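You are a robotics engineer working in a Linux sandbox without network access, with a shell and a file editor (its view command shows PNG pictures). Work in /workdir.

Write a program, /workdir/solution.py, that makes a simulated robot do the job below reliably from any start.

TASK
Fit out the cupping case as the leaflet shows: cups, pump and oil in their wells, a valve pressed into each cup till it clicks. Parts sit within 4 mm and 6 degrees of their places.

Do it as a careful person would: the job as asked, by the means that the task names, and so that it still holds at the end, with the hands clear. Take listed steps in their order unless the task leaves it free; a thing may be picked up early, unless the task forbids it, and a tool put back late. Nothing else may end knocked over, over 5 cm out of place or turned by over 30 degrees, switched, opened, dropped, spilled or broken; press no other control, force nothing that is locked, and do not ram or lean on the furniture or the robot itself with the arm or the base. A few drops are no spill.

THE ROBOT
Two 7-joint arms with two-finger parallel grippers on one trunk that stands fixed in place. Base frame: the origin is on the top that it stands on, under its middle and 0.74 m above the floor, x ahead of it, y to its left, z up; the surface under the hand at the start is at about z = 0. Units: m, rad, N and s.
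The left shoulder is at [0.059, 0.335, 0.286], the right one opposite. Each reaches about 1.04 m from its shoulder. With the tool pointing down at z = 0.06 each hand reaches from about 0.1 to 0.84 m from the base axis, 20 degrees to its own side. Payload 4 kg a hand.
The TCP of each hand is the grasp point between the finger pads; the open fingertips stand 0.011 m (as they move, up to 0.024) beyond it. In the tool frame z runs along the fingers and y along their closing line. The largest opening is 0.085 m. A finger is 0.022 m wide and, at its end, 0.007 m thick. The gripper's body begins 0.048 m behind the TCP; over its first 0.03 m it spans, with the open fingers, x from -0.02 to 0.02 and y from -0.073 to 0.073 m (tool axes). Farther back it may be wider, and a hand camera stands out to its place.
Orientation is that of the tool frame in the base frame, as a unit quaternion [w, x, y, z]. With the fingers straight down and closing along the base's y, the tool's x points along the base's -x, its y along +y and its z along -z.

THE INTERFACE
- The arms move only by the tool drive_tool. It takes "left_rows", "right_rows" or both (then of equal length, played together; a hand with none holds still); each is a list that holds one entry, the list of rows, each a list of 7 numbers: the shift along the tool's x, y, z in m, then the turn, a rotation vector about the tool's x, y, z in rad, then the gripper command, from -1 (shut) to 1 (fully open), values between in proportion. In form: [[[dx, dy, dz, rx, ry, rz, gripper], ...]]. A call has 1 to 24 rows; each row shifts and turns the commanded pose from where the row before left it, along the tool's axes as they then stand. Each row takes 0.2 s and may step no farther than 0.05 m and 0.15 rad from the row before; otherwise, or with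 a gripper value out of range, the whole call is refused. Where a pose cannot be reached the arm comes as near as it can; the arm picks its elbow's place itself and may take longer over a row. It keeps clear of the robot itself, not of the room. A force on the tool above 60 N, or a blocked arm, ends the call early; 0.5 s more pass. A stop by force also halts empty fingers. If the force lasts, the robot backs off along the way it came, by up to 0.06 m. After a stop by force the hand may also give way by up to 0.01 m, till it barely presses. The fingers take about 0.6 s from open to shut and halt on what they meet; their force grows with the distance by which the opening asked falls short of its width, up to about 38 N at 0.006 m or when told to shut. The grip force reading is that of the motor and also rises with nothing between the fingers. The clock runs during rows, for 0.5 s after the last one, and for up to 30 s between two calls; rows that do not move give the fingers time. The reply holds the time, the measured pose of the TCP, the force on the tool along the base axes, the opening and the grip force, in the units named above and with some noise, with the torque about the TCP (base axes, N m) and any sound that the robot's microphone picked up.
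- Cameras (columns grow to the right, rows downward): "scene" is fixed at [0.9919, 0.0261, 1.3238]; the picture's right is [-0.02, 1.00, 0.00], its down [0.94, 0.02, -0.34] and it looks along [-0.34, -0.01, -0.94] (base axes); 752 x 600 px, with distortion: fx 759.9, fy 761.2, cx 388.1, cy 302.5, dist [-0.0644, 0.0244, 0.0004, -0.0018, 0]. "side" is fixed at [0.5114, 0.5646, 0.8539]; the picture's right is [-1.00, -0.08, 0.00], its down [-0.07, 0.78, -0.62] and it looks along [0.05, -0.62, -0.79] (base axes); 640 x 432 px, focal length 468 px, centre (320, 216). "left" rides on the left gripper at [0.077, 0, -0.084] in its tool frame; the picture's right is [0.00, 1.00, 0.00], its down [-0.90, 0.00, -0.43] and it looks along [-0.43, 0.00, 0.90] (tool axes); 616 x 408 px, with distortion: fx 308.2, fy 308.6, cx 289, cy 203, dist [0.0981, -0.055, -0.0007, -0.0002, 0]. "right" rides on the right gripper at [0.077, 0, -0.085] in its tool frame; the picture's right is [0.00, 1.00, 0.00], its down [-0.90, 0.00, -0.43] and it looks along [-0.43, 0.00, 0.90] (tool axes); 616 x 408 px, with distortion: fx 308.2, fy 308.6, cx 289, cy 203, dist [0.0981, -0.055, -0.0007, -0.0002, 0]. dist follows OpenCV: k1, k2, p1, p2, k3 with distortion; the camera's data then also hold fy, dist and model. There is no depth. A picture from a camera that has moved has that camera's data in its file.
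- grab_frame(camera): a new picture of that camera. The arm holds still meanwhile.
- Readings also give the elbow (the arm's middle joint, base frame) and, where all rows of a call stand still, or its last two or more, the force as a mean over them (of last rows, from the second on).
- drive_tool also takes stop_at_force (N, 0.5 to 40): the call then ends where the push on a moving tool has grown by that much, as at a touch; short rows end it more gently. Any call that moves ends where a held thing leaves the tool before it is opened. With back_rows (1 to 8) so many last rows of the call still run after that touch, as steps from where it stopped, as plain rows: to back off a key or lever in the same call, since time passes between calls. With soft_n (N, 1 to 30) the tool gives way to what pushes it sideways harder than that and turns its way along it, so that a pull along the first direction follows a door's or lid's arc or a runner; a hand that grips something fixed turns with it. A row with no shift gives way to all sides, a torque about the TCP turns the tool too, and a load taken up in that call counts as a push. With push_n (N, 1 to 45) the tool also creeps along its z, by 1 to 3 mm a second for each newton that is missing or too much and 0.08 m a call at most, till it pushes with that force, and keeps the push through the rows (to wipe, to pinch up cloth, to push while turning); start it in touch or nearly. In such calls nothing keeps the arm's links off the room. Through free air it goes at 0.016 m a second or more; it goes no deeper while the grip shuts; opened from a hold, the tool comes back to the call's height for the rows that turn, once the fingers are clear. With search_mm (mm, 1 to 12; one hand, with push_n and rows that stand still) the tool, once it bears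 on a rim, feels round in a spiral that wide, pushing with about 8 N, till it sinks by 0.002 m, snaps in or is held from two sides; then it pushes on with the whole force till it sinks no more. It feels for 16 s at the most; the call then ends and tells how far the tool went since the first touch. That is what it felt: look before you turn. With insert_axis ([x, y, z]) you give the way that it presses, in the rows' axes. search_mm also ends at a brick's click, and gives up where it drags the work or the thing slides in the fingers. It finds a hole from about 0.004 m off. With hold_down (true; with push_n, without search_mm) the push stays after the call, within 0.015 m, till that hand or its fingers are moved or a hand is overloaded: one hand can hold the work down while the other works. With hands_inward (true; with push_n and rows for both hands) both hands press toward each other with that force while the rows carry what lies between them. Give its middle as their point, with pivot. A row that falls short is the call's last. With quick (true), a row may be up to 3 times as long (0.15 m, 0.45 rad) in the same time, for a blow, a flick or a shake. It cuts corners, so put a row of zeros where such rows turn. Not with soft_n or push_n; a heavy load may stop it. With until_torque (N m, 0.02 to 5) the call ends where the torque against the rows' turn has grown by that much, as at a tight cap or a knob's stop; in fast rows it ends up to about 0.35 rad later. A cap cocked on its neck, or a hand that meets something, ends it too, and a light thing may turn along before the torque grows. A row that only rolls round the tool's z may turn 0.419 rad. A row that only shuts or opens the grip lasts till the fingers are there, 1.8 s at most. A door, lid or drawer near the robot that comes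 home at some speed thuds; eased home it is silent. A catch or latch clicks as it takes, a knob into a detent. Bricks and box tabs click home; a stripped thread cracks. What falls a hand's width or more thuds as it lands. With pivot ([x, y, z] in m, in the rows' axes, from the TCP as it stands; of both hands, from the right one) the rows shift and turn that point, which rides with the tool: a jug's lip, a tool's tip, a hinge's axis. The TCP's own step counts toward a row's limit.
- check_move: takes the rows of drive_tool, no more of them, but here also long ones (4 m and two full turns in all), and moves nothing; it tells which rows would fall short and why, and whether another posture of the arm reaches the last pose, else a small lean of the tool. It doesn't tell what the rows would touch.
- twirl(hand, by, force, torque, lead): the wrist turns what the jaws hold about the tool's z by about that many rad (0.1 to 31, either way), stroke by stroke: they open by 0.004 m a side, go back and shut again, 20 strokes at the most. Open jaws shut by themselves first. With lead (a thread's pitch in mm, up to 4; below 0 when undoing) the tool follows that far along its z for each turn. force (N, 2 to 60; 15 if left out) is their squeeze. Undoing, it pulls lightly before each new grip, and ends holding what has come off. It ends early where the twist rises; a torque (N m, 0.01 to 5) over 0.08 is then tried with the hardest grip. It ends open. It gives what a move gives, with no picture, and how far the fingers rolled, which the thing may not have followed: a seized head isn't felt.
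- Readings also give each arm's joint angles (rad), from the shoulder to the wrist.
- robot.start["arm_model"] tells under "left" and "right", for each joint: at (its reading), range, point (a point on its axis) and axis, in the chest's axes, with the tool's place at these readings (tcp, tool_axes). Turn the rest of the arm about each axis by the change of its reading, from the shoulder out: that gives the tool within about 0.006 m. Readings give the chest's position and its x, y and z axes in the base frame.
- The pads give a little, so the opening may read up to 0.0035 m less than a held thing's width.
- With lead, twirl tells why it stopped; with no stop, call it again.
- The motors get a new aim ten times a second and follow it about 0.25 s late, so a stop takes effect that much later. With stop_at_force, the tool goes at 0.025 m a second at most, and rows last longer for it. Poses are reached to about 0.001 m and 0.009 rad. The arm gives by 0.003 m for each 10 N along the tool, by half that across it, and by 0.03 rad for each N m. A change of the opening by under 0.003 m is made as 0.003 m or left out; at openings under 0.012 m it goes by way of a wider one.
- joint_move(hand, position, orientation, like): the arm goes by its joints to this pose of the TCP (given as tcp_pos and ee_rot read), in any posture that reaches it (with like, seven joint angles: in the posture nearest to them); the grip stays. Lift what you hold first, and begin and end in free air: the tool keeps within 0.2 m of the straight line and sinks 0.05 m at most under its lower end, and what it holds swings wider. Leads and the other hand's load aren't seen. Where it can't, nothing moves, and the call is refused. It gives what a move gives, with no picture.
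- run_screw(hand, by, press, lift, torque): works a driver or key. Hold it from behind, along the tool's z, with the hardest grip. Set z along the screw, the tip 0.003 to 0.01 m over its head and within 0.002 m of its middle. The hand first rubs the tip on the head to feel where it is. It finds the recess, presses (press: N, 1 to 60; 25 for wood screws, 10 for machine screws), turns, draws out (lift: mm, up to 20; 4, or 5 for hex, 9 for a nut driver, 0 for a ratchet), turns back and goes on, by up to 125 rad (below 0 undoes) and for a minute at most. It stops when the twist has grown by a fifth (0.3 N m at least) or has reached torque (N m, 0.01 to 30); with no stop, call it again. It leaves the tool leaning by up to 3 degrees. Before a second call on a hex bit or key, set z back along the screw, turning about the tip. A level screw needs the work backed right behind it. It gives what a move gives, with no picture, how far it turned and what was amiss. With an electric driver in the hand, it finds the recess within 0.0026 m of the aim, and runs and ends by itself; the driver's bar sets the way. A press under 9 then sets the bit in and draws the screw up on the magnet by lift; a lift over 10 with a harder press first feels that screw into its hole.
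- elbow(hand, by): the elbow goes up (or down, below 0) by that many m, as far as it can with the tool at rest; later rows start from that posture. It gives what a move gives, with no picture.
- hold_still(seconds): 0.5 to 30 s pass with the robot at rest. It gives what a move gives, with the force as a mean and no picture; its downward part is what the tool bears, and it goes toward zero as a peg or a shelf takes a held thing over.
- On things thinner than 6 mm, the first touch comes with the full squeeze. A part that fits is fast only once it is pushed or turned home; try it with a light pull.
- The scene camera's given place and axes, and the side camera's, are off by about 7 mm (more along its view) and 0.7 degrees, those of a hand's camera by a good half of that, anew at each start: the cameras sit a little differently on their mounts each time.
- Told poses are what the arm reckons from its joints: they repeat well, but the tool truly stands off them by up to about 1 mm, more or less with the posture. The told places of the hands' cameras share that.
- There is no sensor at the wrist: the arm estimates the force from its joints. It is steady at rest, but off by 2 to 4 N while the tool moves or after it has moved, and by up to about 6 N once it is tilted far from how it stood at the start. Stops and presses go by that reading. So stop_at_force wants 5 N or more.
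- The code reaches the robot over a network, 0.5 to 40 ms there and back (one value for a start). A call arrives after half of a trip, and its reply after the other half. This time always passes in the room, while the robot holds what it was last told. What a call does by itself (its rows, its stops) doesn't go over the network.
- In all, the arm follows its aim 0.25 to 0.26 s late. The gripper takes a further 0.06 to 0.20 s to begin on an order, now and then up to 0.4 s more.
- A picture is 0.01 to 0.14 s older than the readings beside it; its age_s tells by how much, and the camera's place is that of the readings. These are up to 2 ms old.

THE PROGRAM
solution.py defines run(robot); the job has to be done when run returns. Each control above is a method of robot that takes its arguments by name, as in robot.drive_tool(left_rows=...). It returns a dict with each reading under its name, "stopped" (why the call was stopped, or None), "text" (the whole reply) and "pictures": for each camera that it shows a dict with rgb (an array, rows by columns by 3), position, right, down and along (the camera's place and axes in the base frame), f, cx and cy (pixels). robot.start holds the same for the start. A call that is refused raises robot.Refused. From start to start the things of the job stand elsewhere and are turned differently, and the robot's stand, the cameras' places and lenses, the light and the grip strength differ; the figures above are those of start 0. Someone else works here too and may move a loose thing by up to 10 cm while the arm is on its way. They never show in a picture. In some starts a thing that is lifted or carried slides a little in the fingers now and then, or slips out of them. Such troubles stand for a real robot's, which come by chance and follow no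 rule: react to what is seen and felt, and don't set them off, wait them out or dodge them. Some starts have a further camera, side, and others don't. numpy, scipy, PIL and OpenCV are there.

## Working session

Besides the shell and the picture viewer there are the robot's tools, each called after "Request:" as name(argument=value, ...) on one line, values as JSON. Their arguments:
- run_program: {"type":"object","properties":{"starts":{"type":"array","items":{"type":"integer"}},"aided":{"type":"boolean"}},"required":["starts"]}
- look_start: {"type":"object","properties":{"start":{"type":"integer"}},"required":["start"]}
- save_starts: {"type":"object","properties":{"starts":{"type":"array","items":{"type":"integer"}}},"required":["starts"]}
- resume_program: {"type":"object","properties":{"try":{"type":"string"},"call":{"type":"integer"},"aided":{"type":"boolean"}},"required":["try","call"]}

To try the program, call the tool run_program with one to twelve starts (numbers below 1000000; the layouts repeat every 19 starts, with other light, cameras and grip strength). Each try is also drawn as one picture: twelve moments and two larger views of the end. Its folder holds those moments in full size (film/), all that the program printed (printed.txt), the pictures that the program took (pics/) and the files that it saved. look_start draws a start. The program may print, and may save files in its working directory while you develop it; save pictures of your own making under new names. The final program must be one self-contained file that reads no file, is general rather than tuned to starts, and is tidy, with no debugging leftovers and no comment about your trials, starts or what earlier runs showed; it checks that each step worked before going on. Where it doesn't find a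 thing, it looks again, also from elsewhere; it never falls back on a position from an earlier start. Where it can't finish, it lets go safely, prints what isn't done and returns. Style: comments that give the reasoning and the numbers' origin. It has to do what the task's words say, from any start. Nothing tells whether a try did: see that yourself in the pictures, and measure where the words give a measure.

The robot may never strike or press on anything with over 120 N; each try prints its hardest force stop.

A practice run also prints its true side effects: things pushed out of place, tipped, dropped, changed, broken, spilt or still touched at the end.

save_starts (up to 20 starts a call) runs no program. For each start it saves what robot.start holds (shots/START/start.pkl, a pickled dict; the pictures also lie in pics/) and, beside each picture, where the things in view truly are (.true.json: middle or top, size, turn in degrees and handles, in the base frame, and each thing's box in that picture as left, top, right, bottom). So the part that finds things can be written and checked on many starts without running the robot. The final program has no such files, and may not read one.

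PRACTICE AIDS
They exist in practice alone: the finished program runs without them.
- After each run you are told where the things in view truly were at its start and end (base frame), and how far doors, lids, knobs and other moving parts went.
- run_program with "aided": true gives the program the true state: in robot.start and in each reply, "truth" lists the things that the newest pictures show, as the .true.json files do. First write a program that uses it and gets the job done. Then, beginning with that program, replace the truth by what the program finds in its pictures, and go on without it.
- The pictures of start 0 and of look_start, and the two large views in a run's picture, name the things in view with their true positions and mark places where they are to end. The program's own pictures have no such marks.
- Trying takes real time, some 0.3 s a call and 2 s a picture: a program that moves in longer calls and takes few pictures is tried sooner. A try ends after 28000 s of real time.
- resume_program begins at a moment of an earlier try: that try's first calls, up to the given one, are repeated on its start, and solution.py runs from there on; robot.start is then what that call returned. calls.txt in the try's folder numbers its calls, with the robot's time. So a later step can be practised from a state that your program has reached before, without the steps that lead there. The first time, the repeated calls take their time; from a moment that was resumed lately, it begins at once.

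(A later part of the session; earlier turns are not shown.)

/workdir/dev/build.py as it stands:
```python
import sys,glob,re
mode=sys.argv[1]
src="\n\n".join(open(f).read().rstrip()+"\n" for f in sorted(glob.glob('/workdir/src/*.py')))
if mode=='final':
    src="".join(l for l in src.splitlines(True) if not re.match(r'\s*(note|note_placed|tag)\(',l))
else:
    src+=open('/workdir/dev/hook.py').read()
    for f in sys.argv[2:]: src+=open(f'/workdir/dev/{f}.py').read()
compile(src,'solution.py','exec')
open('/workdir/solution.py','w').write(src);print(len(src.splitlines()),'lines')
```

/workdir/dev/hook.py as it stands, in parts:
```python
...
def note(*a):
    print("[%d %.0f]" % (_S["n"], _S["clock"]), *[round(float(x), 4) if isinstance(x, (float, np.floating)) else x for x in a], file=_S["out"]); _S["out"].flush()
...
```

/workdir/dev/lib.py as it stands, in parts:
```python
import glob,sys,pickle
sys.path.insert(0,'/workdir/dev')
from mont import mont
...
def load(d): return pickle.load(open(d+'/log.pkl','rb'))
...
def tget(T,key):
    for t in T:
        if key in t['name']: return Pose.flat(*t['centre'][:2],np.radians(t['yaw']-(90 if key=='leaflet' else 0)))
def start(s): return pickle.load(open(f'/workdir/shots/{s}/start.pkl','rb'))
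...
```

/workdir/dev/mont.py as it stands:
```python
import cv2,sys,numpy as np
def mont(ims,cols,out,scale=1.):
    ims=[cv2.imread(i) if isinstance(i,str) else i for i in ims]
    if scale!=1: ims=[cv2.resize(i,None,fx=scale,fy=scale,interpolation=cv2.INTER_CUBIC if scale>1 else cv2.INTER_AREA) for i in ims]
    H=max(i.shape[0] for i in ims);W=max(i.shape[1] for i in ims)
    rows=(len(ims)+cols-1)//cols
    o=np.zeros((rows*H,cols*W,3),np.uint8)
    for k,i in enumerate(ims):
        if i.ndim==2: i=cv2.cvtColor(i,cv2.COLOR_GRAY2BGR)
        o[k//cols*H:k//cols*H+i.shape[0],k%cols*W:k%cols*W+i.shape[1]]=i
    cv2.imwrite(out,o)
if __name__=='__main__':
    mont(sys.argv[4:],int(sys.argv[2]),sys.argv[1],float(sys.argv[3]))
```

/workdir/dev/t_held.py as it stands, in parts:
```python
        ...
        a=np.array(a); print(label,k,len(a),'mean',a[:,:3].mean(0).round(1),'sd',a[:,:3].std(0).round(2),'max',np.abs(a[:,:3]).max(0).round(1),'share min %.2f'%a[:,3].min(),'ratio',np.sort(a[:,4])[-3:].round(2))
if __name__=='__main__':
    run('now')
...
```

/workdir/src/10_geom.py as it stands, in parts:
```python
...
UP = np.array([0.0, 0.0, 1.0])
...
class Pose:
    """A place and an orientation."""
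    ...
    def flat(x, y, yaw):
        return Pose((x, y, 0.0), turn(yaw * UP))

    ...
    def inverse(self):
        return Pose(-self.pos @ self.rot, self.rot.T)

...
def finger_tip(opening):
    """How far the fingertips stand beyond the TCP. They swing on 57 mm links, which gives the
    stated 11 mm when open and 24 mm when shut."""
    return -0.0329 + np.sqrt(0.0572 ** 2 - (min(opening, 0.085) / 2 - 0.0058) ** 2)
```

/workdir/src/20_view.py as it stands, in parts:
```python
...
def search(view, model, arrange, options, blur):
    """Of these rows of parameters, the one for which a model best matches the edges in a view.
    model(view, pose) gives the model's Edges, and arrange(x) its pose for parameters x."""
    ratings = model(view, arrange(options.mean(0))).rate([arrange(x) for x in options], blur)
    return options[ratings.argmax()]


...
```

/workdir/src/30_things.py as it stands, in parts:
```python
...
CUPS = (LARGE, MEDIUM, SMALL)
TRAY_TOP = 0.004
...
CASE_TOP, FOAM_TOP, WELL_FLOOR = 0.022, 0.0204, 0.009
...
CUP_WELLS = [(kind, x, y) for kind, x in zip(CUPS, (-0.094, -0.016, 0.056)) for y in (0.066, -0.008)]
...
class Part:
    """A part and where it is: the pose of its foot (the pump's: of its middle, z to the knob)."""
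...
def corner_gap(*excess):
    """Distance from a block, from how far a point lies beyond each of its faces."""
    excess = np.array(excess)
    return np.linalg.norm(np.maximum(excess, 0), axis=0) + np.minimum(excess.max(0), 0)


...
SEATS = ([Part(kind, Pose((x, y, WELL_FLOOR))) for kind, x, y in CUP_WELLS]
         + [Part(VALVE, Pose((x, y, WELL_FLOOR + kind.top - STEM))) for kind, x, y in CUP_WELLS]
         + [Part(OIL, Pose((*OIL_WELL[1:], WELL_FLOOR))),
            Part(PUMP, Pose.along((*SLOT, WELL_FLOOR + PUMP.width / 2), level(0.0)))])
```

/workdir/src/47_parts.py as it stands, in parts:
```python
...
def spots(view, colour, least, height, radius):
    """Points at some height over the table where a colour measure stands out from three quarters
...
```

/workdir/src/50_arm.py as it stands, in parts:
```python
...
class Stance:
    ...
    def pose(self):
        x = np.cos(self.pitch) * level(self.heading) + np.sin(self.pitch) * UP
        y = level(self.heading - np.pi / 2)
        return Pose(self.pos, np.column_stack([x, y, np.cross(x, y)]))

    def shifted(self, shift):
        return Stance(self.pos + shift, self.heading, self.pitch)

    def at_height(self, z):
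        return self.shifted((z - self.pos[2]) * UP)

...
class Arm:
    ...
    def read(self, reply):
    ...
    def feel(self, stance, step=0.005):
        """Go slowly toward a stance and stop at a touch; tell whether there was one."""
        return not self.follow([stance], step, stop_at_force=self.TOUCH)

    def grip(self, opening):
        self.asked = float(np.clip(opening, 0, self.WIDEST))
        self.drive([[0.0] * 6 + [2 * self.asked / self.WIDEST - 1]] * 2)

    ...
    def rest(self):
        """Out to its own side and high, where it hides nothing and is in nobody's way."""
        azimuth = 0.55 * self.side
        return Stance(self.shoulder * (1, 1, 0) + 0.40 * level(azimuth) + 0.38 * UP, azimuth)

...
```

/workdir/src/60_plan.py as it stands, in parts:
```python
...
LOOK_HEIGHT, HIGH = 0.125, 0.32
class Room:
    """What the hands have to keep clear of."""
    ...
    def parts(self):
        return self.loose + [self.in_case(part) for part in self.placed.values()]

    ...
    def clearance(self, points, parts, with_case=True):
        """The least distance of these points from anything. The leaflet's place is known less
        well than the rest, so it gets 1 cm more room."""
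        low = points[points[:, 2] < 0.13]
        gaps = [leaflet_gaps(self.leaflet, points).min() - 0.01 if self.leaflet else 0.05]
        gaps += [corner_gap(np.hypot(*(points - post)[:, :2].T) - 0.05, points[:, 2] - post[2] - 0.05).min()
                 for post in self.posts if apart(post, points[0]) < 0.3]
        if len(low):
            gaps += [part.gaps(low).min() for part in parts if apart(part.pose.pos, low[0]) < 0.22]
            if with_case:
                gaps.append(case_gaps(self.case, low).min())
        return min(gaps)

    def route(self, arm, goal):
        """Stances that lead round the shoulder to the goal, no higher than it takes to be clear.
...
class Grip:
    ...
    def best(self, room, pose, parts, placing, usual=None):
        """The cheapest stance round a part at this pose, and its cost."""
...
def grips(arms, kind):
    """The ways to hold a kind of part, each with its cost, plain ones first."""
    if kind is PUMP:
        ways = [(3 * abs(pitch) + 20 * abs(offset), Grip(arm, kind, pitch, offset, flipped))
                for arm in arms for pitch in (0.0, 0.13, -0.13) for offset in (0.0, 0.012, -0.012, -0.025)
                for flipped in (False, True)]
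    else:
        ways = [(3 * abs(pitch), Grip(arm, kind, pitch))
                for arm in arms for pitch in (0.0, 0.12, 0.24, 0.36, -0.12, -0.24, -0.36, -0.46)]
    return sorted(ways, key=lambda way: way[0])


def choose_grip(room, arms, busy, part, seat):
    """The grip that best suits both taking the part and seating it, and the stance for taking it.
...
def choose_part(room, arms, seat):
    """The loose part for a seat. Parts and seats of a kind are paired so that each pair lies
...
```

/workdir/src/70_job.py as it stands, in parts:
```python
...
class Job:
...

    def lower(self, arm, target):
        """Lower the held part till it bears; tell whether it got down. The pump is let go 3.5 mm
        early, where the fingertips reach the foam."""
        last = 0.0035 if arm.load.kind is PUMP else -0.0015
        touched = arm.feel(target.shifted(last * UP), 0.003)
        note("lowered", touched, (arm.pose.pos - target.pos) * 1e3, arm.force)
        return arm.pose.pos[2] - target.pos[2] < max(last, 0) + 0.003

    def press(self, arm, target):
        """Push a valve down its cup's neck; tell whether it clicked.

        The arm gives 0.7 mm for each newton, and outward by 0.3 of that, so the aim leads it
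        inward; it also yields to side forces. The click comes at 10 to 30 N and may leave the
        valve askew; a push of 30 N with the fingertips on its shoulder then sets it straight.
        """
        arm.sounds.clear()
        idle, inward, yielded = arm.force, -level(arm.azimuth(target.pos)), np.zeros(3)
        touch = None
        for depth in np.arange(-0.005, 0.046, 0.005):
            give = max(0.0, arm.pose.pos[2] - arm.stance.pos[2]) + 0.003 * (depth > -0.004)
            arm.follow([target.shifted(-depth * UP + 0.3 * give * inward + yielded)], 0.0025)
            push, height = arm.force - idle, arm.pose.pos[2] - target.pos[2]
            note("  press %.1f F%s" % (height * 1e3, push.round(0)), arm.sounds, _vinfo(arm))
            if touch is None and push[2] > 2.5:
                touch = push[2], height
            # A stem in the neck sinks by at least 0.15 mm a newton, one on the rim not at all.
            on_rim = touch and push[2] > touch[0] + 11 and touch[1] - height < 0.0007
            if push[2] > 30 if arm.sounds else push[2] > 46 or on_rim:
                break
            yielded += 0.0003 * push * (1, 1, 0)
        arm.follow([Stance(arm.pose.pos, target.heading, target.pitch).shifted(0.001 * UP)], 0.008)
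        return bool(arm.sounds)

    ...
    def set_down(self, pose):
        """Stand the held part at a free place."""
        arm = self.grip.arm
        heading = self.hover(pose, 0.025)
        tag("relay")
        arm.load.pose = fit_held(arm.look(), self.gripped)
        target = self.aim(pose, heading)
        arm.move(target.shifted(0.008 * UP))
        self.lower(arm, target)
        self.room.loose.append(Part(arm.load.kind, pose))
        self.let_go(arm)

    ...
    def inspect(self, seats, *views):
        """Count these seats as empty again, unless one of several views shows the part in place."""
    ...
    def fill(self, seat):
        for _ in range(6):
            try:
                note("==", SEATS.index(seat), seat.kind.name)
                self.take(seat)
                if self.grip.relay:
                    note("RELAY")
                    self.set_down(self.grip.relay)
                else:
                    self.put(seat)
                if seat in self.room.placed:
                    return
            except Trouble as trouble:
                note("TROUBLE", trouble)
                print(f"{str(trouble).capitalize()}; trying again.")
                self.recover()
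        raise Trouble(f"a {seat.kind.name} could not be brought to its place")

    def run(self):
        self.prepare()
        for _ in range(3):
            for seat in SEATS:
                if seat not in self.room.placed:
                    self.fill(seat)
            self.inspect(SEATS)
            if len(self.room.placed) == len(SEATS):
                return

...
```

```bash
cd /workdir && sed -i 's/for offset in (0.0, 0.012, -0.012, -0.025)/for offset in (0.0, 0.012, -0.012, 0.024, -0.024, 0.034, -0.036)/' src/60_plan.py && cat > dev/t_plan.py <<'EOF'
import sys; sys.path.insert(0,'/workdir/dev')
from lib import *
import json,time
class Stub:
    def __init__(s,d): s.start=d
def setup(s):
    d=start(s); arms=[Arm(Stub(d),'right'),Arm(Stub(d),'left')]; room=Room(arms)
    T={}
    for f in glob.glob(f'/workdir/shots/{s}/pics/*.true.json'):
        J=json.load(open(f)); J=J if isinstance(J,list) else J['things']
        for t in J: T[(t['name'],tuple(t['centre']))]=t
    T=list(T.values())
    room.case=tget(T,'case'); room.leaflet=tget(T,'leaflet')
    room.loose=[p for p in map(tpart,T) if p]
    for a in arms: a.stance=a.rest()
    return arms,room,T
if __name__=='__main__':
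  for s in map(int,sys.argv[1:]):
    arms,room,T=setup(s); busy=None; out=[]; t0=time.time()
    if room.leaflet is None: room.leaflet=Pose.flat(0,-2,0); out.append('noleaf')
    for seat in SEATS:
        for _ in range(3):
            try:
                part=choose_part(room,arms,seat); grip,st=choose_grip(room,arms,busy,part,seat)
            except Exception as e: out.append('FAIL '+seat.kind.name); break
            arm=busy=grip.arm
            others=[p for p in room.parts() if p is not part]
            goal=grip.relay or room.case@seat.pose
            c1=grip.best(room,part.pose,others,False)[0]; c2,st2=grip.best(room,goal,others,True)
            ok=room.route(arm,st.at_height(LOOK_HEIGHT)) is not None
            room.loose.remove(part); arm.stance=st.shifted(0.03*UP); arm.load=Part(part.kind,st.pose.inverse()@part.pose); arm.opening=arm.asked=part.kind.width
            ok2=room.route(arm,st2.shifted(0.022*UP)) is not None
            arm.load=None; arm.stance=st2.at_height(LOOK_HEIGHT); arm.opening=arm.asked=0.085
            if part.kind in CUPS and part.pose.pos[2]>0.002: room.spots.append(Pose(part.pose.pos))
            if c1+c2>1.5 or grip.pitch or grip.offset or grip.relay or not(ok and ok2): out.append('%s%s:%s p%.2f o%.0f c%.1f/%.1f%s%s'%(seat.kind.name[0],SEATS.index(seat),arm.name[0],grip.pitch,grip.offset*1e3,c1,c2,' RELAY'*bool(grip.relay),'' if ok and ok2 else ' NOROUTE%d%d'%(ok,ok2)))
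            if grip.relay: room.loose.append(Part(part.kind,grip.relay)); continue
            room.placed[seat]=Part(seat.kind,seat.pose); break
    print(s,'%.0fs'%(time.time()-t0),' | '.join(out))
EOF
python3 dev/t_plan.py 0 1 2 4 5 6 7 8 9 10 11 12 13 14 15 16 17 18
```

```text
0 3s l1:r p0.24 o0 c0.4/0.0 | s5:r p0.12 o0 c0.4/0.0 | p13:r p0.00 o-24 c0.0/0.6
1 2s l1:r p0.24 o0 c0.4/0.0 | s4:r p0.12 o0 c0.2/0.0 | s5:r p0.12 o0 c0.2/0.0 | p13:r p0.00 o-24 c0.0/0.4
2 2s noleaf | p13:l p0.00 o-24 c0.0/0.8
4 2s l1:r p0.24 o0 c0.3/0.0 | s4:r p0.12 o0 c0.1/0.0 | s5:r p0.12 o0 c0.2/0.0 | p13:r p0.00 o-24 c0.0/0.3
5 2s noleaf | p13:r p0.00 o-24 c0.0/0.3
6 2s noleaf | l1:r p-0.12 o0 c0.1/0.0 | p13:l p0.00 o-24 c0.0/0.3
7 2s p13:r p0.00 o-24 c0.0/0.4
8 2s noleaf | p13:l p0.00 o-24 c0.0/0.7
9 2s v9:r p-0.24 o0 c0.4/0.0 RELAY | p13:r p0.13 o34 c2.9/0.5
10 1s noleaf | p13:l p0.00 o-24 c0.0/0.4
11 2s l1:r p0.24 o0 c0.3/0.0 | s5:r p0.12 o0 c0.3/0.0 | p13:l p-0.13 o34 c0.1/0.7
12 2s v8:r p-0.36 o0 c0.0/0.0 RELAY | p13:r p-0.13 o12 c0.7/0.8
13 2s l1:r p0.24 o0 c0.4/0.0 | s4:r p0.12 o0 c0.1/0.0 | s5:r p0.12 o0 c0.3/0.0 | p13:r p0.00 o-24 c0.0/1.0
14 2s noleaf | p13:l p0.00 o-24 c0.0/0.3
15 2s l0:r p0.36 o0 c0.1/0.0 | s4:r p0.12 o0 c0.2/0.0 | s5:r p0.12 o0 c0.4/0.0 | p13:r p0.00 o-24 c0.0/0.3
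16 1s l1:r p0.24 o0 c0.2/0.0 | s5:r p0.12 o0 c0.2/0.0 | p13:r p0.00 o-24 c0.0/0.3
17 2s l1:r p0.12 o0 c0.3/0.0 | p13:r p-0.13 o34 c0.9/0.3
18 2s l1:r p0.24 o0 c0.2/0.0 | s5:r p0.12 o0 c0.1/0.0 | p13:r p0.00 o-24 c0.0/0.3
```

```bash
cd /workdir && python3 - <<'EOF'
import re,glob,collections,numpy as np
D=collections.defaultdict(list)
for f in glob.glob('runs/0[12]*/out.txt'):
    if int(f.split('/')[1][:3])<16: continue
    k=None
    for l in open(f):
        m=re.search(r'== \d+ (.*)',l)
        if m:k=m.group(1)
        m=re.search(r'lowered (\w+) \[(.*?)\]',l)
        if m: D[k].append(float(m.group(2).split()[2]))
for k,v in D.items(): print(k,len(v),np.round(np.percentile(v,[0,10,50,90,100]),1))
EOF
```

```text
large cup 37 [-1.6 -0.4  0.1  0.8  1.7]
medium cup 38 [-0.8 -0.5 -0.1  0.2  1.1]
small cup 38 [-0.8 -0.6 -0.2  0.1  0.3]
valve 2 [-0.6 -0.6 -0.4 -0.2 -0.1]
oil 15 [-0.4 -0.4 -0.2  0.1  0.4]
pump 17 [2.6 2.9 3.3 6.7 6.8]
```

```bash
cd /workdir && python3 - <<'EOF'
p='src/70_job.py'; s=open(p).read()
i=s.index("    def lower(self"); j=s.index("    def press(self")
s=s[:i]+'''    def lower(self, arm, target, ground=FOAM_TOP):
        """Lower the held part till it bears, or till the fingertips reach the ground beside it,
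        as they do some 3 mm early with the pump. Tell whether it got that far."""
        lowest = ground + finger_tip(arm.opening) + 0.001
        touched = arm.feel(target.at_height(max(target.pos[2] - 0.0015, lowest)), 0.003)
        note("lowered", touched, (arm.pose.pos - target.pos) * 1e3, arm.force)
        return arm.pose.pos[2] < max(target.pos[2], lowest) + 0.003

'''+s[j:]
s=s.replace("        self.lower(arm, target)\n","        self.lower(arm, target, TRAY_TOP)\n")
s=s.replace("            self.inspect(SEATS)\n","            self.inspect(SEATS[len(CUP_WELLS):])    # a valve in its place vouches for its cup\n")
s=s.replace('''                print(f"{str(trouble).capitalize()}; trying again.")
''','')
open(p,'w').write(s)
p='src/60_plan.py'; s=open(p).read()
s=s.replace("(3 * abs(pitch) + 20 * abs(offset), Grip","(3 * abs(pitch) + 10 * abs(offset) + 800 * offset ** 2, Grip")
s=s.replace("corner_gap(np.hypot(*(points - post)[:, :2].T) - 0.05,","corner_gap(np.hypot(*(points - post)[:, :2].T) - 0.046,")
open(p,'w').write(s)
EOF
python3 dev/t_plan.py 2 9 11 12 13 17; python3 dev/build.py dev watch
```

```text
2 3s noleaf
9 2s v9:r p0.00 o0 c2.1/0.0 | p13:r p0.13 o34 c1.3/0.5
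11 2s l1:r p0.24 o0 c0.3/0.0 | s5:r p0.12 o0 c0.3/0.0 | p13:l p-0.13 o12 c0.3/1.1
12 2s v8:r p-0.36 o0 c0.0/0.0 RELAY | p13:r p-0.13 o12 c0.7/0.8
13 2s l1:r p0.24 o0 c0.4/0.0 | s4:r p0.12 o0 c0.1/0.0 | s5:r p0.12 o0 c0.3/0.0 | p13:r p-0.13 o-12 c0.0/1.0
17 2s l1:r p0.12 o0 c0.3/0.0 | p13:r p-0.13 o12 c0.9/0.8
1653 lines
```

```bash
cd /workdir && sed -i 's/(3 \* abs(pitch) + 10 \* abs(offset) + 800 \* offset \*\* 2, Grip/(5 * abs(pitch) + 10 * abs(offset) + 500 * offset ** 2, Grip/' src/60_plan.py && python3 dev/t_plan.py 2 9 11 12 13 17; python3 dev/build.py dev watch
```

```text
2 3s noleaf | p13:l p0.00 o-24 c0.0/0.8
9 2s v9:r p0.00 o0 c2.1/0.0 | p13:r p0.13 o34 c1.3/0.5
11 2s l1:r p0.24 o0 c0.3/0.0 | s5:r p0.12 o0 c0.3/0.0 | p13:l p-0.13 o12 c0.3/1.1
12 2s v8:r p-0.36 o0 c0.0/0.0 RELAY | p13:r p0.00 o12 c0.8/1.1
13 2s l1:r p0.24 o0 c0.4/0.0 | s4:r p0.12 o0 c0.1/0.0 | s5:r p0.12 o0 c0.3/0.0 | p13:r p0.00 o-24 c0.0/1.0
17 2s l1:r p0.12 o0 c0.3/0.0 | p13:r p-0.13 o12 c0.9/0.8
1653 lines
```

Request:
run_program(starts=[123,126,119,120,121,122,124,125,127,128,129,130], aided=true)

```text
start 123: the program ran to its end; ended at 425 s after 376 calls; force stops 0; side effects: none; picture: runs/022_start123/film.png
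truly, at the start (base frame, m): cupping case middle [0.39, 0.086, 0.011], turned 138.0 degrees; large vacuum cup middle [0.51, -0.131, 0.033], turned 127.0 degrees; large vacuum cup middle [0.686, -0.099, 0.033], turned 127.0 degrees; medium vacuum cup middle [0.558, -0.195, 0.033], turned 127.0 degrees; medium vacuum cup middle [0.574, -0.083, 0.033], turned 127.0 degrees; small vacuum cup middle [0.622, -0.147, 0.033], turned 127.0 degrees; small vacuum cup middle [0.638, -0.035, 0.033], turned 127.0 degrees; hand pump middle [0.121, 0.229, 0.017], turned -135.0 degrees; glide oil bottle middle [0.204, 0.181, 0.042], turned 163.0 degrees; cup valve middle [0.287, 0.277, 0.018], turned 135.0 degrees; cup valve middle [0.256, 0.245, 0.018], turned 135.0 degrees; cup valve middle [0.252, 0.312, 0.018], turned 135.0 degrees; cup valve middle [0.22, 0.281, 0.018], turned 135.0 degrees; cup valve middle [0.217, 0.348, 0.018], turned 135.0 degrees; cup valve middle [0.185, 0.316, 0.018], turned 135.0 degrees; cup tray middle [0.598, -0.115, 0.006], turned 127.0 degrees
truly, at the end (base frame, m): cupping case middle [0.39, 0.086, 0.011], turned 138.0 degrees; large vacuum cup middle [0.417, -0.026, 0.038], turned 132.0 degrees; large vacuum cup middle [0.465, 0.03, 0.038], turned 148.0 degrees; medium vacuum cup middle [0.407, 0.081, 0.038], turned 150.0 degrees; medium vacuum cup middle [0.359, 0.025, 0.038], turned 128.0 degrees; small vacuum cup middle [0.305, 0.074, 0.038], turned 168.0 degrees; small vacuum cup middle [0.353, 0.129, 0.038], turned 158.0 degrees; hand pump middle [0.458, 0.125, 0.022], turned 138.0 degrees; glide oil bottle middle [0.286, 0.14, 0.047], turned 130.0 degrees; cup valve middle [0.407, 0.081, 0.073], turned 138.0 degrees; cup valve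 middle [0.417, -0.026, 0.073], turned 139.0 degrees; cup valve middle [0.353, 0.129, 0.073], turned 130.0 degrees; cup valve middle [0.359, 0.025, 0.073], turned 133.0 degrees; cup valve middle [0.465, 0.03, 0.073], turned 134.0 degrees; cup valve middle [0.305, 0.074, 0.073], turned 138.0 degrees
The case is fitted out.

start 126: the program ran to its end; ended at 449 s after 398 calls; force stops 0; side effects: none; picture: runs/022_start126/film.png
truly, at the start (base frame, m): cupping case middle [0.376, -0.01, 0.011], turned 45.0 degrees; large vacuum cup middle [0.489, -0.173, 0.033], turned 131.0 degrees; large vacuum cup middle [0.662, -0.128, 0.033], turned 131.0 degrees; medium vacuum cup middle [0.541, -0.233, 0.033], turned 131.0 degrees; medium vacuum cup middle [0.549, -0.12, 0.033], turned 131.0 degrees; small vacuum cup middle [0.601, -0.18, 0.033], turned 131.0 degrees; small vacuum cup middle [0.609, -0.067, 0.033], turned 131.0 degrees; hand pump middle [0.106, 0.2, 0.017], turned -133.0 degrees; glide oil bottle middle [0.182, 0.074, 0.038], turned 20.0 degrees; cup valve middle [0.27, 0.255, 0.018], turned 137.0 degrees; cup valve middle [0.24, 0.222, 0.018], turned 137.0 degrees; cup valve middle [0.234, 0.289, 0.018], turned 137.0 degrees; cup valve middle [0.203, 0.256, 0.018], turned 137.0 degrees; cup valve middle [0.197, 0.323, 0.018], turned 137.0 degrees; cup valve middle [0.166, 0.29, 0.018], turned 137.0 degrees; leaflet middle [0.217, -0.228, 0.133], turned 133.0 degrees
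truly, at the end (base frame, m): cupping case middle [0.376, -0.01, 0.011], turned 45.0 degrees; large vacuum cup middle [0.262, -0.03, 0.038], turned 135.0 degrees; large vacuum cup middle [0.316, -0.083, 0.038], turned 134.0 degrees; medium vacuum cup middle [0.371, -0.028, 0.038], turned 143.0 degrees; medium vacuum cup middle [0.318, 0.025, 0.038], turned 139.0 degrees; small vacuum cup middle [0.369, 0.076, 0.038], turned -180.0 degrees; small vacuum cup middle [0.422, 0.023, 0.038], turned 172.0 degrees; hand pump middle [0.411, -0.08, 0.022], turned 45.0 degrees; glide oil bottle middle [0.435, 0.089, 0.047], turned 41.0 degrees; cup valve middle [0.371, -0.028, 0.073], turned 134.0 degrees; cup valve middle [0.318, 0.025, 0.073], turned 142.0 degrees; cup valve middle [0.316, -0.083, 0.073], turned 141.0 degrees; cup valve middle [0.262, -0.03, 0.073], turned 141.0 degrees; cup valve middle [0.422, 0.023, 0.073], turned 138.0 degrees; cup valve middle [0.369, 0.076, 0.073], turned 168.0 degrees
The case is fitted out.

start 119: the program ran to its end; ended at 429 s after 380 calls; force stops 0; side effects: none; picture: runs/022_start119/film.png
truly, at the start (base frame, m): cupping case middle [0.409, -0.015, 0.011], turned -115.0 degrees; large vacuum cup middle [0.526, -0.222, 0.033], turned 136.0 degrees; large vacuum cup middle [0.695, -0.163, 0.033], turned 136.0 degrees; medium vacuum cup middle [0.583, -0.278, 0.033], turned 136.0 degrees; medium vacuum cup middle [0.582, -0.164, 0.033], turned 136.0 degrees; small vacuum cup middle [0.639, -0.22, 0.033], turned 136.0 degrees; small vacuum cup middle [0.637, -0.107, 0.033], turned 136.0 degrees; hand pump middle [0.149, 0.173, 0.017], turned -138.0 degrees; glide oil bottle middle [0.138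, 0.082, 0.042], turned -136.0 degrees; cup valve middle [0.318, 0.211, 0.018], turned 132.0 degrees; cup valve middle [0.284, 0.182, 0.018], turned 132.0 degrees; cup valve middle [0.285, 0.249, 0.018], turned 132.0 degrees; cup valve middle [0.251, 0.219, 0.018], turned 132.0 degrees; cup valve middle [0.251, 0.286, 0.018], turned 132.0 degrees; cup valve middle [0.218, 0.256, 0.018], turned 132.0 degrees; cup tray middle [0.61, -0.192, 0.006], turned 136.0 degrees
truly, at the end (base frame, m): cupping case middle [0.409, -0.015, 0.011], turned -115.0 degrees; large vacuum cup middle [0.508, 0.042, 0.038], turned 140.0 degrees; large vacuum cup middle [0.442, 0.074, 0.038], turned 134.0 degrees; medium vacuum cup middle [0.409, 0.003, 0.038], turned 163.0 degrees; medium vacuum cup middle [0.476, -0.028, 0.038], turned 154.0 degrees; small vacuum cup middle [0.445, -0.094, 0.038], turned 168.0 degrees; small vacuum cup middle [0.379, -0.063, 0.038], turned 155.0 degrees; hand pump middle [0.352, 0.039, 0.022], turned -115.0 degrees; glide oil bottle middle [0.388, -0.129, 0.047], turned -93.0 degrees; cup valve middle [0.409, 0.003, 0.073], turned 134.0 degrees; cup valve middle [0.476, -0.028, 0.073], turned 136.0 degrees; cup valve middle [0.445, -0.094, 0.073], turned 129.0 degrees; cup valve middle [0.442, 0.074, 0.073], turned 131.0 degrees; cup valve middle [0.379, -0.063, 0.073], turned 134.0 degrees; cup valve middle [0.508, 0.042, 0.073], turned 142.0 degrees
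The case is fitted out.

start 120: the program ran to its end; ended at 442 s after 389 calls; force stops 0; side effects: none; picture: runs/022_start120/film.png
truly, at the start (base frame, m): cupping case middle [0.468, -0.008, 0.011], turned 166.0 degrees; large vacuum cup middle [0.295, -0.274, 0.029], turned -105.0 degrees; large vacuum cup middle [0.559, -0.319, 0.033], turned 88.0 degrees; medium vacuum cup middle [0.399, -0.313, 0.033], turned 88.0 degrees; medium vacuum cup middle [0.482, -0.236, 0.033], turned 88.0 degrees; small vacuum cup middle [0.479, -0.316, 0.033], turned 88.0 degrees; small vacuum cup middle [0.562, -0.239, 0.033], turned 88.0 degrees; hand pump middle [0.399, 0.31, 0.017], turned -178.0 degrees; glide oil bottle middle [0.347, 0.246, 0.042], turned 23.0 degrees; cup valve middle [0.554, 0.232, 0.018], turned 92.0 degrees; cup valve middle [0.509, 0.23, 0.018], turned 92.0 degrees; cup valve middle [0.552, 0.282, 0.018], turned 92.0 degrees; cup valve middle [0.507, 0.28, 0.018], turned 92.0 degrees; cup valve middle [0.55, 0.332, 0.018], turned 92.0 degrees; cup valve middle [0.505, 0.33, 0.018], turned 92.0 degrees; valve tray middle [0.452, 0.278, 0.007], turned 92.0 degrees
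truly, at the end (base frame, m): cupping case middle [0.468, -0.008, 0.011], turned 166.0 degrees; large vacuum cup middle [0.562, -0.022, 0.038], turned -76.0 degrees; large vacuum cup middle [0.542, -0.094, 0.038], turned 103.0 degrees; medium vacuum cup middle [0.485, -0.002, 0.038], turned 123.0 degrees; medium vacuum cup middle [0.468, -0.075, 0.038], turned 107.0 degrees; small vacuum cup middle [0.398, -0.058, 0.038], turned 114.0 degrees; small vacuum cup middle [0.416, 0.015, 0.038], turned 122.0 degrees; hand pump middle [0.51, 0.059, 0.022], turned 166.0 degrees; glide oil bottle middle [0.352, -0.009, 0.047], turned 81.0 degrees; cup valve middle [0.416, 0.015, 0.073], turned 96.0 degrees; cup valve middle [0.542, -0.094, 0.073], turned 99.0 degrees; cup valve middle [0.398, -0.058, 0.073], turned 94.0 degrees; cup valve middle [0.562, -0.022, 0.073], turned 98.0 degrees; cup valve middle [0.485, -0.002, 0.073], turned 88.0 degrees; cup valve middle [0.468, -0.075, 0.073], turned 87.0 degrees
The case is fitted out.

start 121: the program ran to its end; ended at 415 s after 372 calls; force stops 0; side effects: none; picture: runs/022_start121/film.png
truly, at the start (base frame, m): cupping case middle [0.398, -0.018, 0.011], turned 129.0 degrees; large vacuum cup middle [0.556, -0.261, 0.033], turned 42.0 degrees; large vacuum cup middle [0.706, -0.201, 0.033], turned 137.0 degrees; medium vacuum cup middle [0.597, -0.318, 0.033], turned 137.0 degrees; medium vacuum cup middle [0.593, -0.205, 0.033], turned 137.0 degrees; small vacuum cup middle [0.652, -0.26, 0.033], turned 137.0 degrees; small vacuum cup middle [0.647, -0.147, 0.033], turned 137.0 degrees; hand pump middle [0.146, 0.162, 0.017], turned -138.0 degrees; glide oil bottle middle [0.16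, 0.101, 0.042], turned -49.0 degrees; cup valve middle [0.315, 0.202, 0.018], turned 132.0 degrees; cup valve middle [0.281, 0.172, 0.018], turned 132.0 degrees; cup valve middle [0.281, 0.239, 0.018], turned 132.0 degrees; cup valve middle [0.248, 0.209, 0.018], turned 132.0 degrees; cup valve middle [0.247, 0.276, 0.018], turned 132.0 degrees; cup valve middle [0.214, 0.246, 0.018], turned 132.0 degrees; cup tray middle [0.622, -0.233, 0.006], turned 137.0 degrees
truly, at the end (base frame, m): cupping case middle [0.398, -0.018, 0.011], turned 129.0 degrees; large vacuum cup middle [0.405, -0.133, 0.038], turned 41.0 degrees; large vacuum cup middle [0.462, -0.087, 0.038], turned 144.0 degrees; medium vacuum cup middle [0.414, -0.026, 0.038], turned 142.0 degrees; medium vacuum cup middle [0.355, -0.073, 0.038], turned 169.0 degrees; small vacuum cup middle [0.311, -0.017, 0.038], turned -179.0 degrees; small vacuum cup middle [0.368, 0.03, 0.038], turned 169.0 degrees; hand pump middle [0.471, 0.01, 0.022], turned 129.0 degrees; glide oil bottle middle [0.305, 0.051, 0.047], turned -92.0 degrees; cup valve middle [0.414, -0.026, 0.073], turned 131.0 degrees; cup valve middle [0.356, -0.073, 0.073], turned 130.0 degrees; cup valve middle [0.311, -0.017, 0.073], turned 138.0 degrees; cup valve middle [0.462, -0.087, 0.073], turned 133.0 degrees; cup valve middle [0.368, 0.03, 0.073], turned 142.0 degrees; cup valve middle [0.405, -0.133, 0.073], turned 133.0 degrees
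The case is fitted out.

start 122: the program ran to its end; ended at 9597 s after 8277 calls; force stops 0; side effects: none; picture: runs/022_start122/film.png
truly, at the start (base frame, m): cupping case middle [0.479, 0.023, 0.011], turned 16.0 degrees; large vacuum cup middle [0.407, -0.238, 0.033], turned 82.0 degrees; large vacuum cup middle [0.555, -0.339, 0.033], turned 82.0 degrees; medium vacuum cup middle [0.396, -0.318, 0.033], turned 82.0 degrees; medium vacuum cup middle [0.486, -0.249, 0.033], turned 82.0 degrees; small vacuum cup middle [0.476, -0.328, 0.033], turned 82.0 degrees; small vacuum cup middle [0.566, -0.26, 0.033], turned 82.0 degrees; hand pump middle [0.418, 0.318, 0.017], turned -178.0 degrees; glide oil bottle middle [0.363, 0.232, 0.042], turned 164.0 degrees; cup valve middle [0.573, 0.24, 0.018], turned 92.0 degrees; cup valve middle [0.528, 0.238, 0.018], turned 92.0 degrees; cup valve middle [0.571, 0.29, 0.018], turned 92.0 degrees; cup valve middle [0.526, 0.288, 0.018], turned 92.0 degrees; cup valve middle [0.569, 0.34, 0.018], turned 92.0 degrees; cup valve middle [0.524, 0.338, 0.018], turned 92.0 degrees; cup tray middle [0.481, -0.289, 0.006], turned 82.0 degrees
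truly, at the end (base frame, m): cupping case middle [0.479, 0.023, 0.011], turned 16.0 degrees; large vacuum cup middle [0.392, -0.01, 0.038], turned 101.0 degrees; large vacuum cup middle [0.372, 0.061, 0.038], turned 134.0 degrees; medium vacuum cup middle [0.467, 0.011, 0.038], turned 120.0 degrees; medium vacuum cup middle [0.447, 0.082, 0.038], turned 118.0 degrees; small vacuum cup middle [0.467, -0.322, 0.02], turned 57.0 degrees; small vacuum cup middle [0.516, 0.102, 0.038], turned 120.0 degrees; hand pump middle [0.418, 0.318, 0.017], turned -178.0 degrees; glide oil bottle middle [0.363, 0.232, 0.042], turned 164.0 degrees; cup valve middle [0.573, 0.24, 0.018], turned 92.0 degrees; cup valve middle [0.528, 0.238, 0.018], turned 92.0 degrees; cup valve middle [0.571, 0.29, 0.018], turned 92.0 degrees; cup valve middle [0.526, 0.288, 0.018], turned 92.0 degrees; cup valve middle [0.569, 0.34, 0.018], turned 92.0 degrees; cup valve middle [0.524, 0.338, 0.018], turned 92.0 degrees
Stopped: a small cup could not be brought to its place.
Not in place: small cup, valve, valve, valve, valve, valve, valve, oil, pump

start 124: the program ran to its end; ended at 445 s after 389 calls; force stops 0; side effects: none; picture: runs/022_start124/film.png
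truly, at the start (base frame, m): cupping case middle [0.486, -0.12, 0.011], turned 168.0 degrees; large vacuum cup middle [0.406, -0.36, 0.033], turned 87.0 degrees; large vacuum cup middle [0.562, -0.447, 0.033], turned 87.0 degrees; medium vacuum cup middle [0.402, -0.44, 0.033], turned 87.0 degrees; medium vacuum cup middle [0.486, -0.364, 0.033], turned 87.0 degrees; small vacuum cup middle [0.482, -0.444, 0.033], turned 87.0 degrees; small vacuum cup middle [0.566, -0.368, 0.033], turned 87.0 degrees; hand pump middle [0.421, 0.202, 0.017], turned 171.0 degrees; glide oil bottle middle [0.399, 0.161, 0.042], turned 96.0 degrees; cup valve middle [0.558, 0.095, 0.018], turned 81.0 degrees; cup valve middle [0.513, 0.102, 0.018], turned 81.0 degrees; cup valve middle [0.566, 0.144, 0.018], turned 81.0 degrees; cup valve middle [0.521, 0.152, 0.018], turned 81.0 degrees; cup valve middle [0.574, 0.193, 0.018], turned 81.0 degrees; cup valve middle [0.53, 0.201, 0.018], turned 81.0 degrees; valve tray middle [0.467, 0.161, 0.007], turned 81.0 degrees
truly, at the end (base frame, m): cupping case middle [0.486, -0.12, 0.011], turned 168.0 degrees; large vacuum cup middle [0.578, -0.132, 0.038], turned 79.0 degrees; large vacuum cup middle [0.563, -0.204, 0.038], turned 92.0 degrees; medium vacuum cup middle [0.487, -0.188, 0.038], turned 90.0 degrees; medium vacuum cup middle [0.504, -0.114, 0.038], turned 92.0 degrees; small vacuum cup middle [0.431, -0.1, 0.038], turned 123.0 degrees; small vacuum cup middle [0.417, -0.172, 0.038], turned 115.0 degrees; hand pump middle [0.525, -0.052, 0.022], turned 168.0 degrees; glide oil bottle middle [0.37, -0.125, 0.047], turned 170.0 degrees; cup valve middle [0.487, -0.188, 0.073], turned 82.0 degrees; cup valve middle [0.563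, -0.204, 0.073], turned 85.0 degrees; cup valve middle [0.431, -0.1, 0.073], turned 86.0 degrees; cup valve middle [0.578, -0.132, 0.073], turned 78.0 degrees; cup valve middle [0.504, -0.114, 0.073], turned 86.0 degrees; cup valve middle [0.417, -0.172, 0.073], turned 76.0 degrees; cup tray middle [0.484, -0.404, 0.006], turned 87.0 degrees
The case is fitted out.

start 125: the program ran to its end; ended at 675 s after 612 calls; force stops 0; side effects: none; picture: runs/022_start125/film.png
truly, at the start (base frame, m): cupping case middle [0.509, -0.037, 0.011], turned 37.0 degrees; large vacuum cup middle [0.61, -0.233, 0.033], turned 131.0 degrees; large vacuum cup middle [0.783, -0.188, 0.033], turned 131.0 degrees; medium vacuum cup middle [0.662, -0.293, 0.033], turned 131.0 degrees; medium vacuum cup middle [0.67, -0.18, 0.033], turned 131.0 degrees; small vacuum cup middle [0.722, -0.241, 0.033], turned 131.0 degrees; small vacuum cup middle [0.73, -0.128, 0.033], turned 131.0 degrees; hand pump middle [0.225, 0.132, 0.017], turned -123.0 degrees; glide oil bottle middle [0.284, 0.11, 0.042], turned 129.0 degrees; cup valve middle [0.378, 0.213, 0.018], turned 147.0 degrees; cup valve middle [0.354, 0.175, 0.018], turned 147.0 degrees; cup valve middle [0.336, 0.24, 0.018], turned 147.0 degrees; cup valve middle [0.312, 0.203, 0.018], turned 147.0 degrees; cup valve middle [0.294, 0.268, 0.018], turned 147.0 degrees; cup valve middle [0.27, 0.23, 0.018], turned 147.0 degrees; leaflet middle [0.258, -0.216, 0.133], turned 136.0 degrees
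truly, at the end (base frame, m): cupping case middle [0.509, -0.037, 0.011], turned 37.0 degrees; large vacuum cup middle [0.395, -0.042, 0.038], turned 127.0 degrees; large vacuum cup middle [0.439, -0.1, 0.038], turned 117.0 degrees; medium vacuum cup middle [0.457, 0.005, 0.038], turned 144.0 degrees; medium vacuum cup middle [0.502, -0.053, 0.038], turned 138.0 degrees; small vacuum cup middle [0.559, -0.009, 0.038], turned 179.0 degrees; small vacuum cup middle [0.514, 0.048, 0.038], turned 131.0 degrees; hand pump middle [0.533, -0.113, 0.026], turned 38.0 degrees; glide oil bottle middle [0.581, 0.053, 0.047], turned 160.0 degrees; cup valve middle [0.514, 0.048, 0.073], turned 150.0 degrees; cup valve middle [0.502, -0.053, 0.073], turned 142.0 degrees; cup valve middle [0.457, 0.005, 0.073], turned 146.0 degrees; cup valve middle [0.439, -0.1, 0.073], turned 148.0 degrees; cup valve middle [0.559, -0.009, 0.073], turned 146.0 degrees; cup valve middle [0.395, -0.042, 0.073], turned 141.0 degrees
Stopped: a pump could not be brought to its place.
Not in place: pump

start 127: the program ran to its end; ended at 428 s after 375 calls; force stops 0; side effects: none; picture: runs/022_start127/film.png
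truly, at the start (base frame, m): cupping case middle [0.484, -0.015, 0.011], turned 74.0 degrees; large vacuum cup middle [0.602, -0.259, 0.033], turned -90.0 degrees; large vacuum cup middle [0.788, -0.19, 0.033], turned 138.0 degrees; medium vacuum cup middle [0.681, -0.309, 0.033], turned 138.0 degrees; medium vacuum cup middle [0.675, -0.196, 0.033], turned 138.0 degrees; small vacuum cup middle [0.734, -0.25, 0.033], turned 138.0 degrees; small vacuum cup middle [0.728, -0.137, 0.033], turned 138.0 degrees; hand pump middle [0.207, 0.158, 0.017], turned -136.0 degrees; glide oil bottle middle [0.207, 0.073, 0.042], turned -2.0 degrees; cup valve middle [0.375, 0.203, 0.018], turned 134.0 degrees; cup valve middle [0.342, 0.172, 0.018], turned 134.0 degrees; cup valve middle [0.34, 0.239, 0.018], turned 134.0 degrees; cup valve middle [0.308, 0.208, 0.018], turned 134.0 degrees; cup valve middle [0.306, 0.275, 0.018], turned 134.0 degrees; cup valve middle [0.273, 0.244, 0.018], turned 134.0 degrees; leaflet middle [0.249, -0.217, 0.133], turned 135.0 degrees
truly, at the end (base frame, m): cupping case middle [0.484, -0.015, 0.011], turned 74.0 degrees; large vacuum cup middle [0.394, -0.088, 0.038], turned -62.0 degrees; large vacuum cup middle [0.467, -0.108, 0.038], turned 122.0 degrees; medium vacuum cup middle [0.489, -0.032, 0.038], turned 171.0 degrees; medium vacuum cup middle [0.417, -0.013, 0.038], turned 179.0 degrees; small vacuum cup middle [0.437, 0.057, 0.038], turned 166.0 degrees; small vacuum cup middle [0.508, 0.037, 0.038], turned 150.0 degrees; hand pump middle [0.548, -0.06, 0.022], turned 74.0 degrees; glide oil bottle middle [0.487, 0.1, 0.047], turned 52.0 degrees; cup valve middle [0.489, -0.032, 0.073], turned 133.0 degrees; cup valve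 middle [0.417, -0.013, 0.073], turned 137.0 degrees; cup valve middle [0.394, -0.088, 0.073], turned 129.0 degrees; cup valve middle [0.467, -0.108, 0.073], turned 131.0 degrees; cup valve middle [0.508, 0.037, 0.073], turned 128.0 degrees; cup valve middle [0.437, 0.058, 0.073], turned 133.0 degrees
The case is fitted out.

start 128: the program ran to its end; ended at 428 s after 375 calls; force stops 0; side effects: none; picture: runs/022_start128/film.png
truly, at the start (base frame, m): cupping case middle [0.437, 0.002, 0.011], turned 96.0 degrees; large vacuum cup middle [0.359, -0.236, 0.033], turned 86.0 degrees; large vacuum cup middle [0.513, -0.327, 0.033], turned 86.0 degrees; medium vacuum cup middle [0.353, -0.316, 0.033], turned 86.0 degrees; medium vacuum cup middle [0.439, -0.242, 0.033], turned 86.0 degrees; small vacuum cup middle [0.433, -0.322, 0.033], turned 86.0 degrees; small vacuum cup middle [0.518, -0.247, 0.033], turned 86.0 degrees; hand pump middle [0.421, 0.318, 0.017], turned -174.0 degrees; glide oil bottle middle [0.375, 0.209, 0.042], turned 38.0 degrees; cup valve middle [0.58, 0.249, 0.018], turned 96.0 degrees; cup valve middle [0.535, 0.245, 0.018], turned 96.0 degrees; cup valve middle [0.575, 0.299, 0.018], turned 96.0 degrees; cup valve middle [0.531, 0.295, 0.018], turned 96.0 degrees; cup valve middle [0.571, 0.349, 0.018], turned 96.0 degrees; cup valve middle [0.526, 0.344, 0.018], turned 96.0 degrees; cup tray middle [0.436, -0.282, 0.006], turned 86.0 degrees
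truly, at the end (base frame, m): cupping case middle [0.437, 0.002, 0.011], turned 96.0 degrees; large vacuum cup middle [0.455, -0.09, 0.038], turned 100.0 degrees; large vacuum cup middle [0.381, -0.098, 0.038], turned 111.0 degrees; medium vacuum cup middle [0.375, -0.02, 0.038], turned 128.0 degrees; medium vacuum cup middle [0.448, -0.012, 0.038], turned 101.0 degrees; small vacuum cup middle [0.44, 0.059, 0.038], turned 118.0 degrees; small vacuum cup middle [0.366, 0.051, 0.038], turned 116.0 degrees; hand pump middle [0.514, -0.016, 0.022], turned 96.0 degrees; glide oil bottle middle [0.398, 0.111, 0.047], turned 38.0 degrees; cup valve middle [0.44, 0.059, 0.073], turned 92.0 degrees; cup valve middle [0.366, 0.051, 0.073], turned 98.0 degrees; cup valve middle [0.448, -0.012, 0.073], turned 92.0 degrees; cup valve middle [0.455, -0.09, 0.073], turned 99.0 degrees; cup valve middle [0.375, -0.02, 0.073], turned 91.0 degrees; cup valve middle [0.381, -0.098, 0.073], turned 98.0 degrees
The case is fitted out.

start 129: the program ran to its end; ended at 434 s after 375 calls; force stops 0; side effects: none; picture: runs/022_start129/film.png
truly, at the start (base frame, m): cupping case middle [0.472, -0.025, 0.011], turned -146.0 degrees; large vacuum cup middle [0.631, -0.251, 0.033], turned 138.0 degrees; large vacuum cup middle [0.798, -0.186, 0.033], turned 138.0 degrees; medium vacuum cup middle [0.691, -0.305, 0.033], turned 138.0 degrees; medium vacuum cup middle [0.685, -0.192, 0.033], turned 138.0 degrees; small vacuum cup middle [0.744, -0.245, 0.033], turned 138.0 degrees; small vacuum cup middle [0.739, -0.132, 0.033], turned 138.0 degrees; hand pump middle [0.209, 0.157, 0.017], turned -146.0 degrees; glide oil bottle middle [0.242, 0.076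, 0.042], turned 134.0 degrees; cup valve middle [0.382, 0.171, 0.018], turned 124.0 degrees; cup valve middle [0.345, 0.147, 0.018], turned 124.0 degrees; cup valve middle [0.355, 0.213, 0.018], turned 124.0 degrees; cup valve middle [0.317, 0.188, 0.018], turned 124.0 degrees; cup valve middle [0.327, 0.255, 0.018], turned 124.0 degrees; cup valve middle [0.289, 0.23, 0.018], turned 124.0 degrees; leaflet middle [0.266, -0.229, 0.133], turned 135.0 degrees
truly, at the end (base frame, m): cupping case middle [0.472, -0.025, 0.011], turned -146.0 degrees; large vacuum cup middle [0.546, 0.034, 0.038], turned 122.0 degrees; large vacuum cup middle [0.586, -0.026, 0.038], turned 135.0 degrees; medium vacuum cup middle [0.523, -0.071, 0.038], turned 142.0 degrees; medium vacuum cup middle [0.48, -0.009, 0.038], turned 140.0 degrees; small vacuum cup middle [0.463, -0.111, 0.038], turned 136.0 degrees; small vacuum cup middle [0.421, -0.05, 0.038], turned 137.0 degrees; hand pump middle [0.451, 0.05, 0.022], turned -146.0 degrees; glide oil bottle middle [0.397, -0.112, 0.047], turned 158.0 degrees; cup valve middle [0.421, -0.05, 0.073], turned 127.0 degrees; cup valve middle [0.523, -0.071, 0.073], turned 128.0 degrees; cup valve middle [0.463, -0.111, 0.073], turned 125.0 degrees; cup valve middle [0.546, 0.034, 0.073], turned 121.0 degrees; cup valve middle [0.48, -0.009, 0.073], turned 119.0 degrees; cup valve middle [0.586, -0.026, 0.073], turned 121.0 degrees
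The case is fitted out.

start 130: the program ran to its end; ended at 428 s after 382 calls; force stops 0; side effects: none; picture: runs/022_start130/film.png
truly, at the start (base frame, m): cupping case middle [0.446, -0.052, 0.011], turned 134.0 degrees; large vacuum cup middle [0.59, -0.214, 0.033], turned 133.0 degrees; large vacuum cup middle [0.762, -0.163, 0.033], turned 133.0 degrees; medium vacuum cup middle [0.645, -0.272, 0.033], turned 133.0 degrees; medium vacuum cup middle [0.649, -0.159, 0.033], turned 133.0 degrees; small vacuum cup middle [0.703, -0.218, 0.033], turned 133.0 degrees; small vacuum cup middle [0.707, -0.105, 0.033], turned 133.0 degrees; hand pump middle [0.207, 0.157, 0.017], turned -128.0 degrees; glide oil bottle middle [0.232, 0.086, 0.042], turned -134.0 degrees; cup valve middle [0.366, 0.226, 0.018], turned 142.0 degrees; cup valve middle [0.339, 0.191, 0.018], turned 142.0 degrees; cup valve middle [0.326, 0.257, 0.018], turned 142.0 degrees; cup valve middle [0.299, 0.221, 0.018], turned 142.0 degrees; cup valve middle [0.287, 0.287, 0.018], turned 142.0 degrees; cup valve middle [0.259, 0.252, 0.018], turned 142.0 degrees; leaflet middle [0.254, -0.205, 0.133], turned 136.0 degrees
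truly, at the end (base frame, m): cupping case middle [0.446, -0.052, 0.011], turned 134.0 degrees; large vacuum cup middle [0.465, -0.166, 0.038], turned 132.0 degrees; large vacuum cup middle [0.516, -0.115, 0.038], turned 134.0 degrees; medium vacuum cup middle [0.409, -0.111, 0.038], turned 137.0 degrees; medium vacuum cup middle [0.463, -0.058, 0.038], turned 150.0 degrees; small vacuum cup middle [0.36, -0.057, 0.038], turned 166.0 degrees; small vacuum cup middle [0.412, -0.006, 0.038], turned 153.0 degrees; hand pump middle [0.516, -0.018, 0.022], turned 134.0 degrees; glide oil bottle middle [0.346, 0.008, 0.047], turned -164.0 degrees; cup valve middle [0.463, -0.058, 0.073], turned 138.0 degrees; cup valve middle [0.516, -0.115, 0.073], turned 140.0 degrees; cup valve middle [0.409, -0.111, 0.073], turned 144.0 degrees; cup valve middle [0.465, -0.166, 0.073], turned 144.0 degrees; cup valve middle [0.412, -0.006, 0.073], turned 137.0 degrees; cup valve middle [0.36, -0.057, 0.073], turned 147.0 degrees
The case is fitted out.
```

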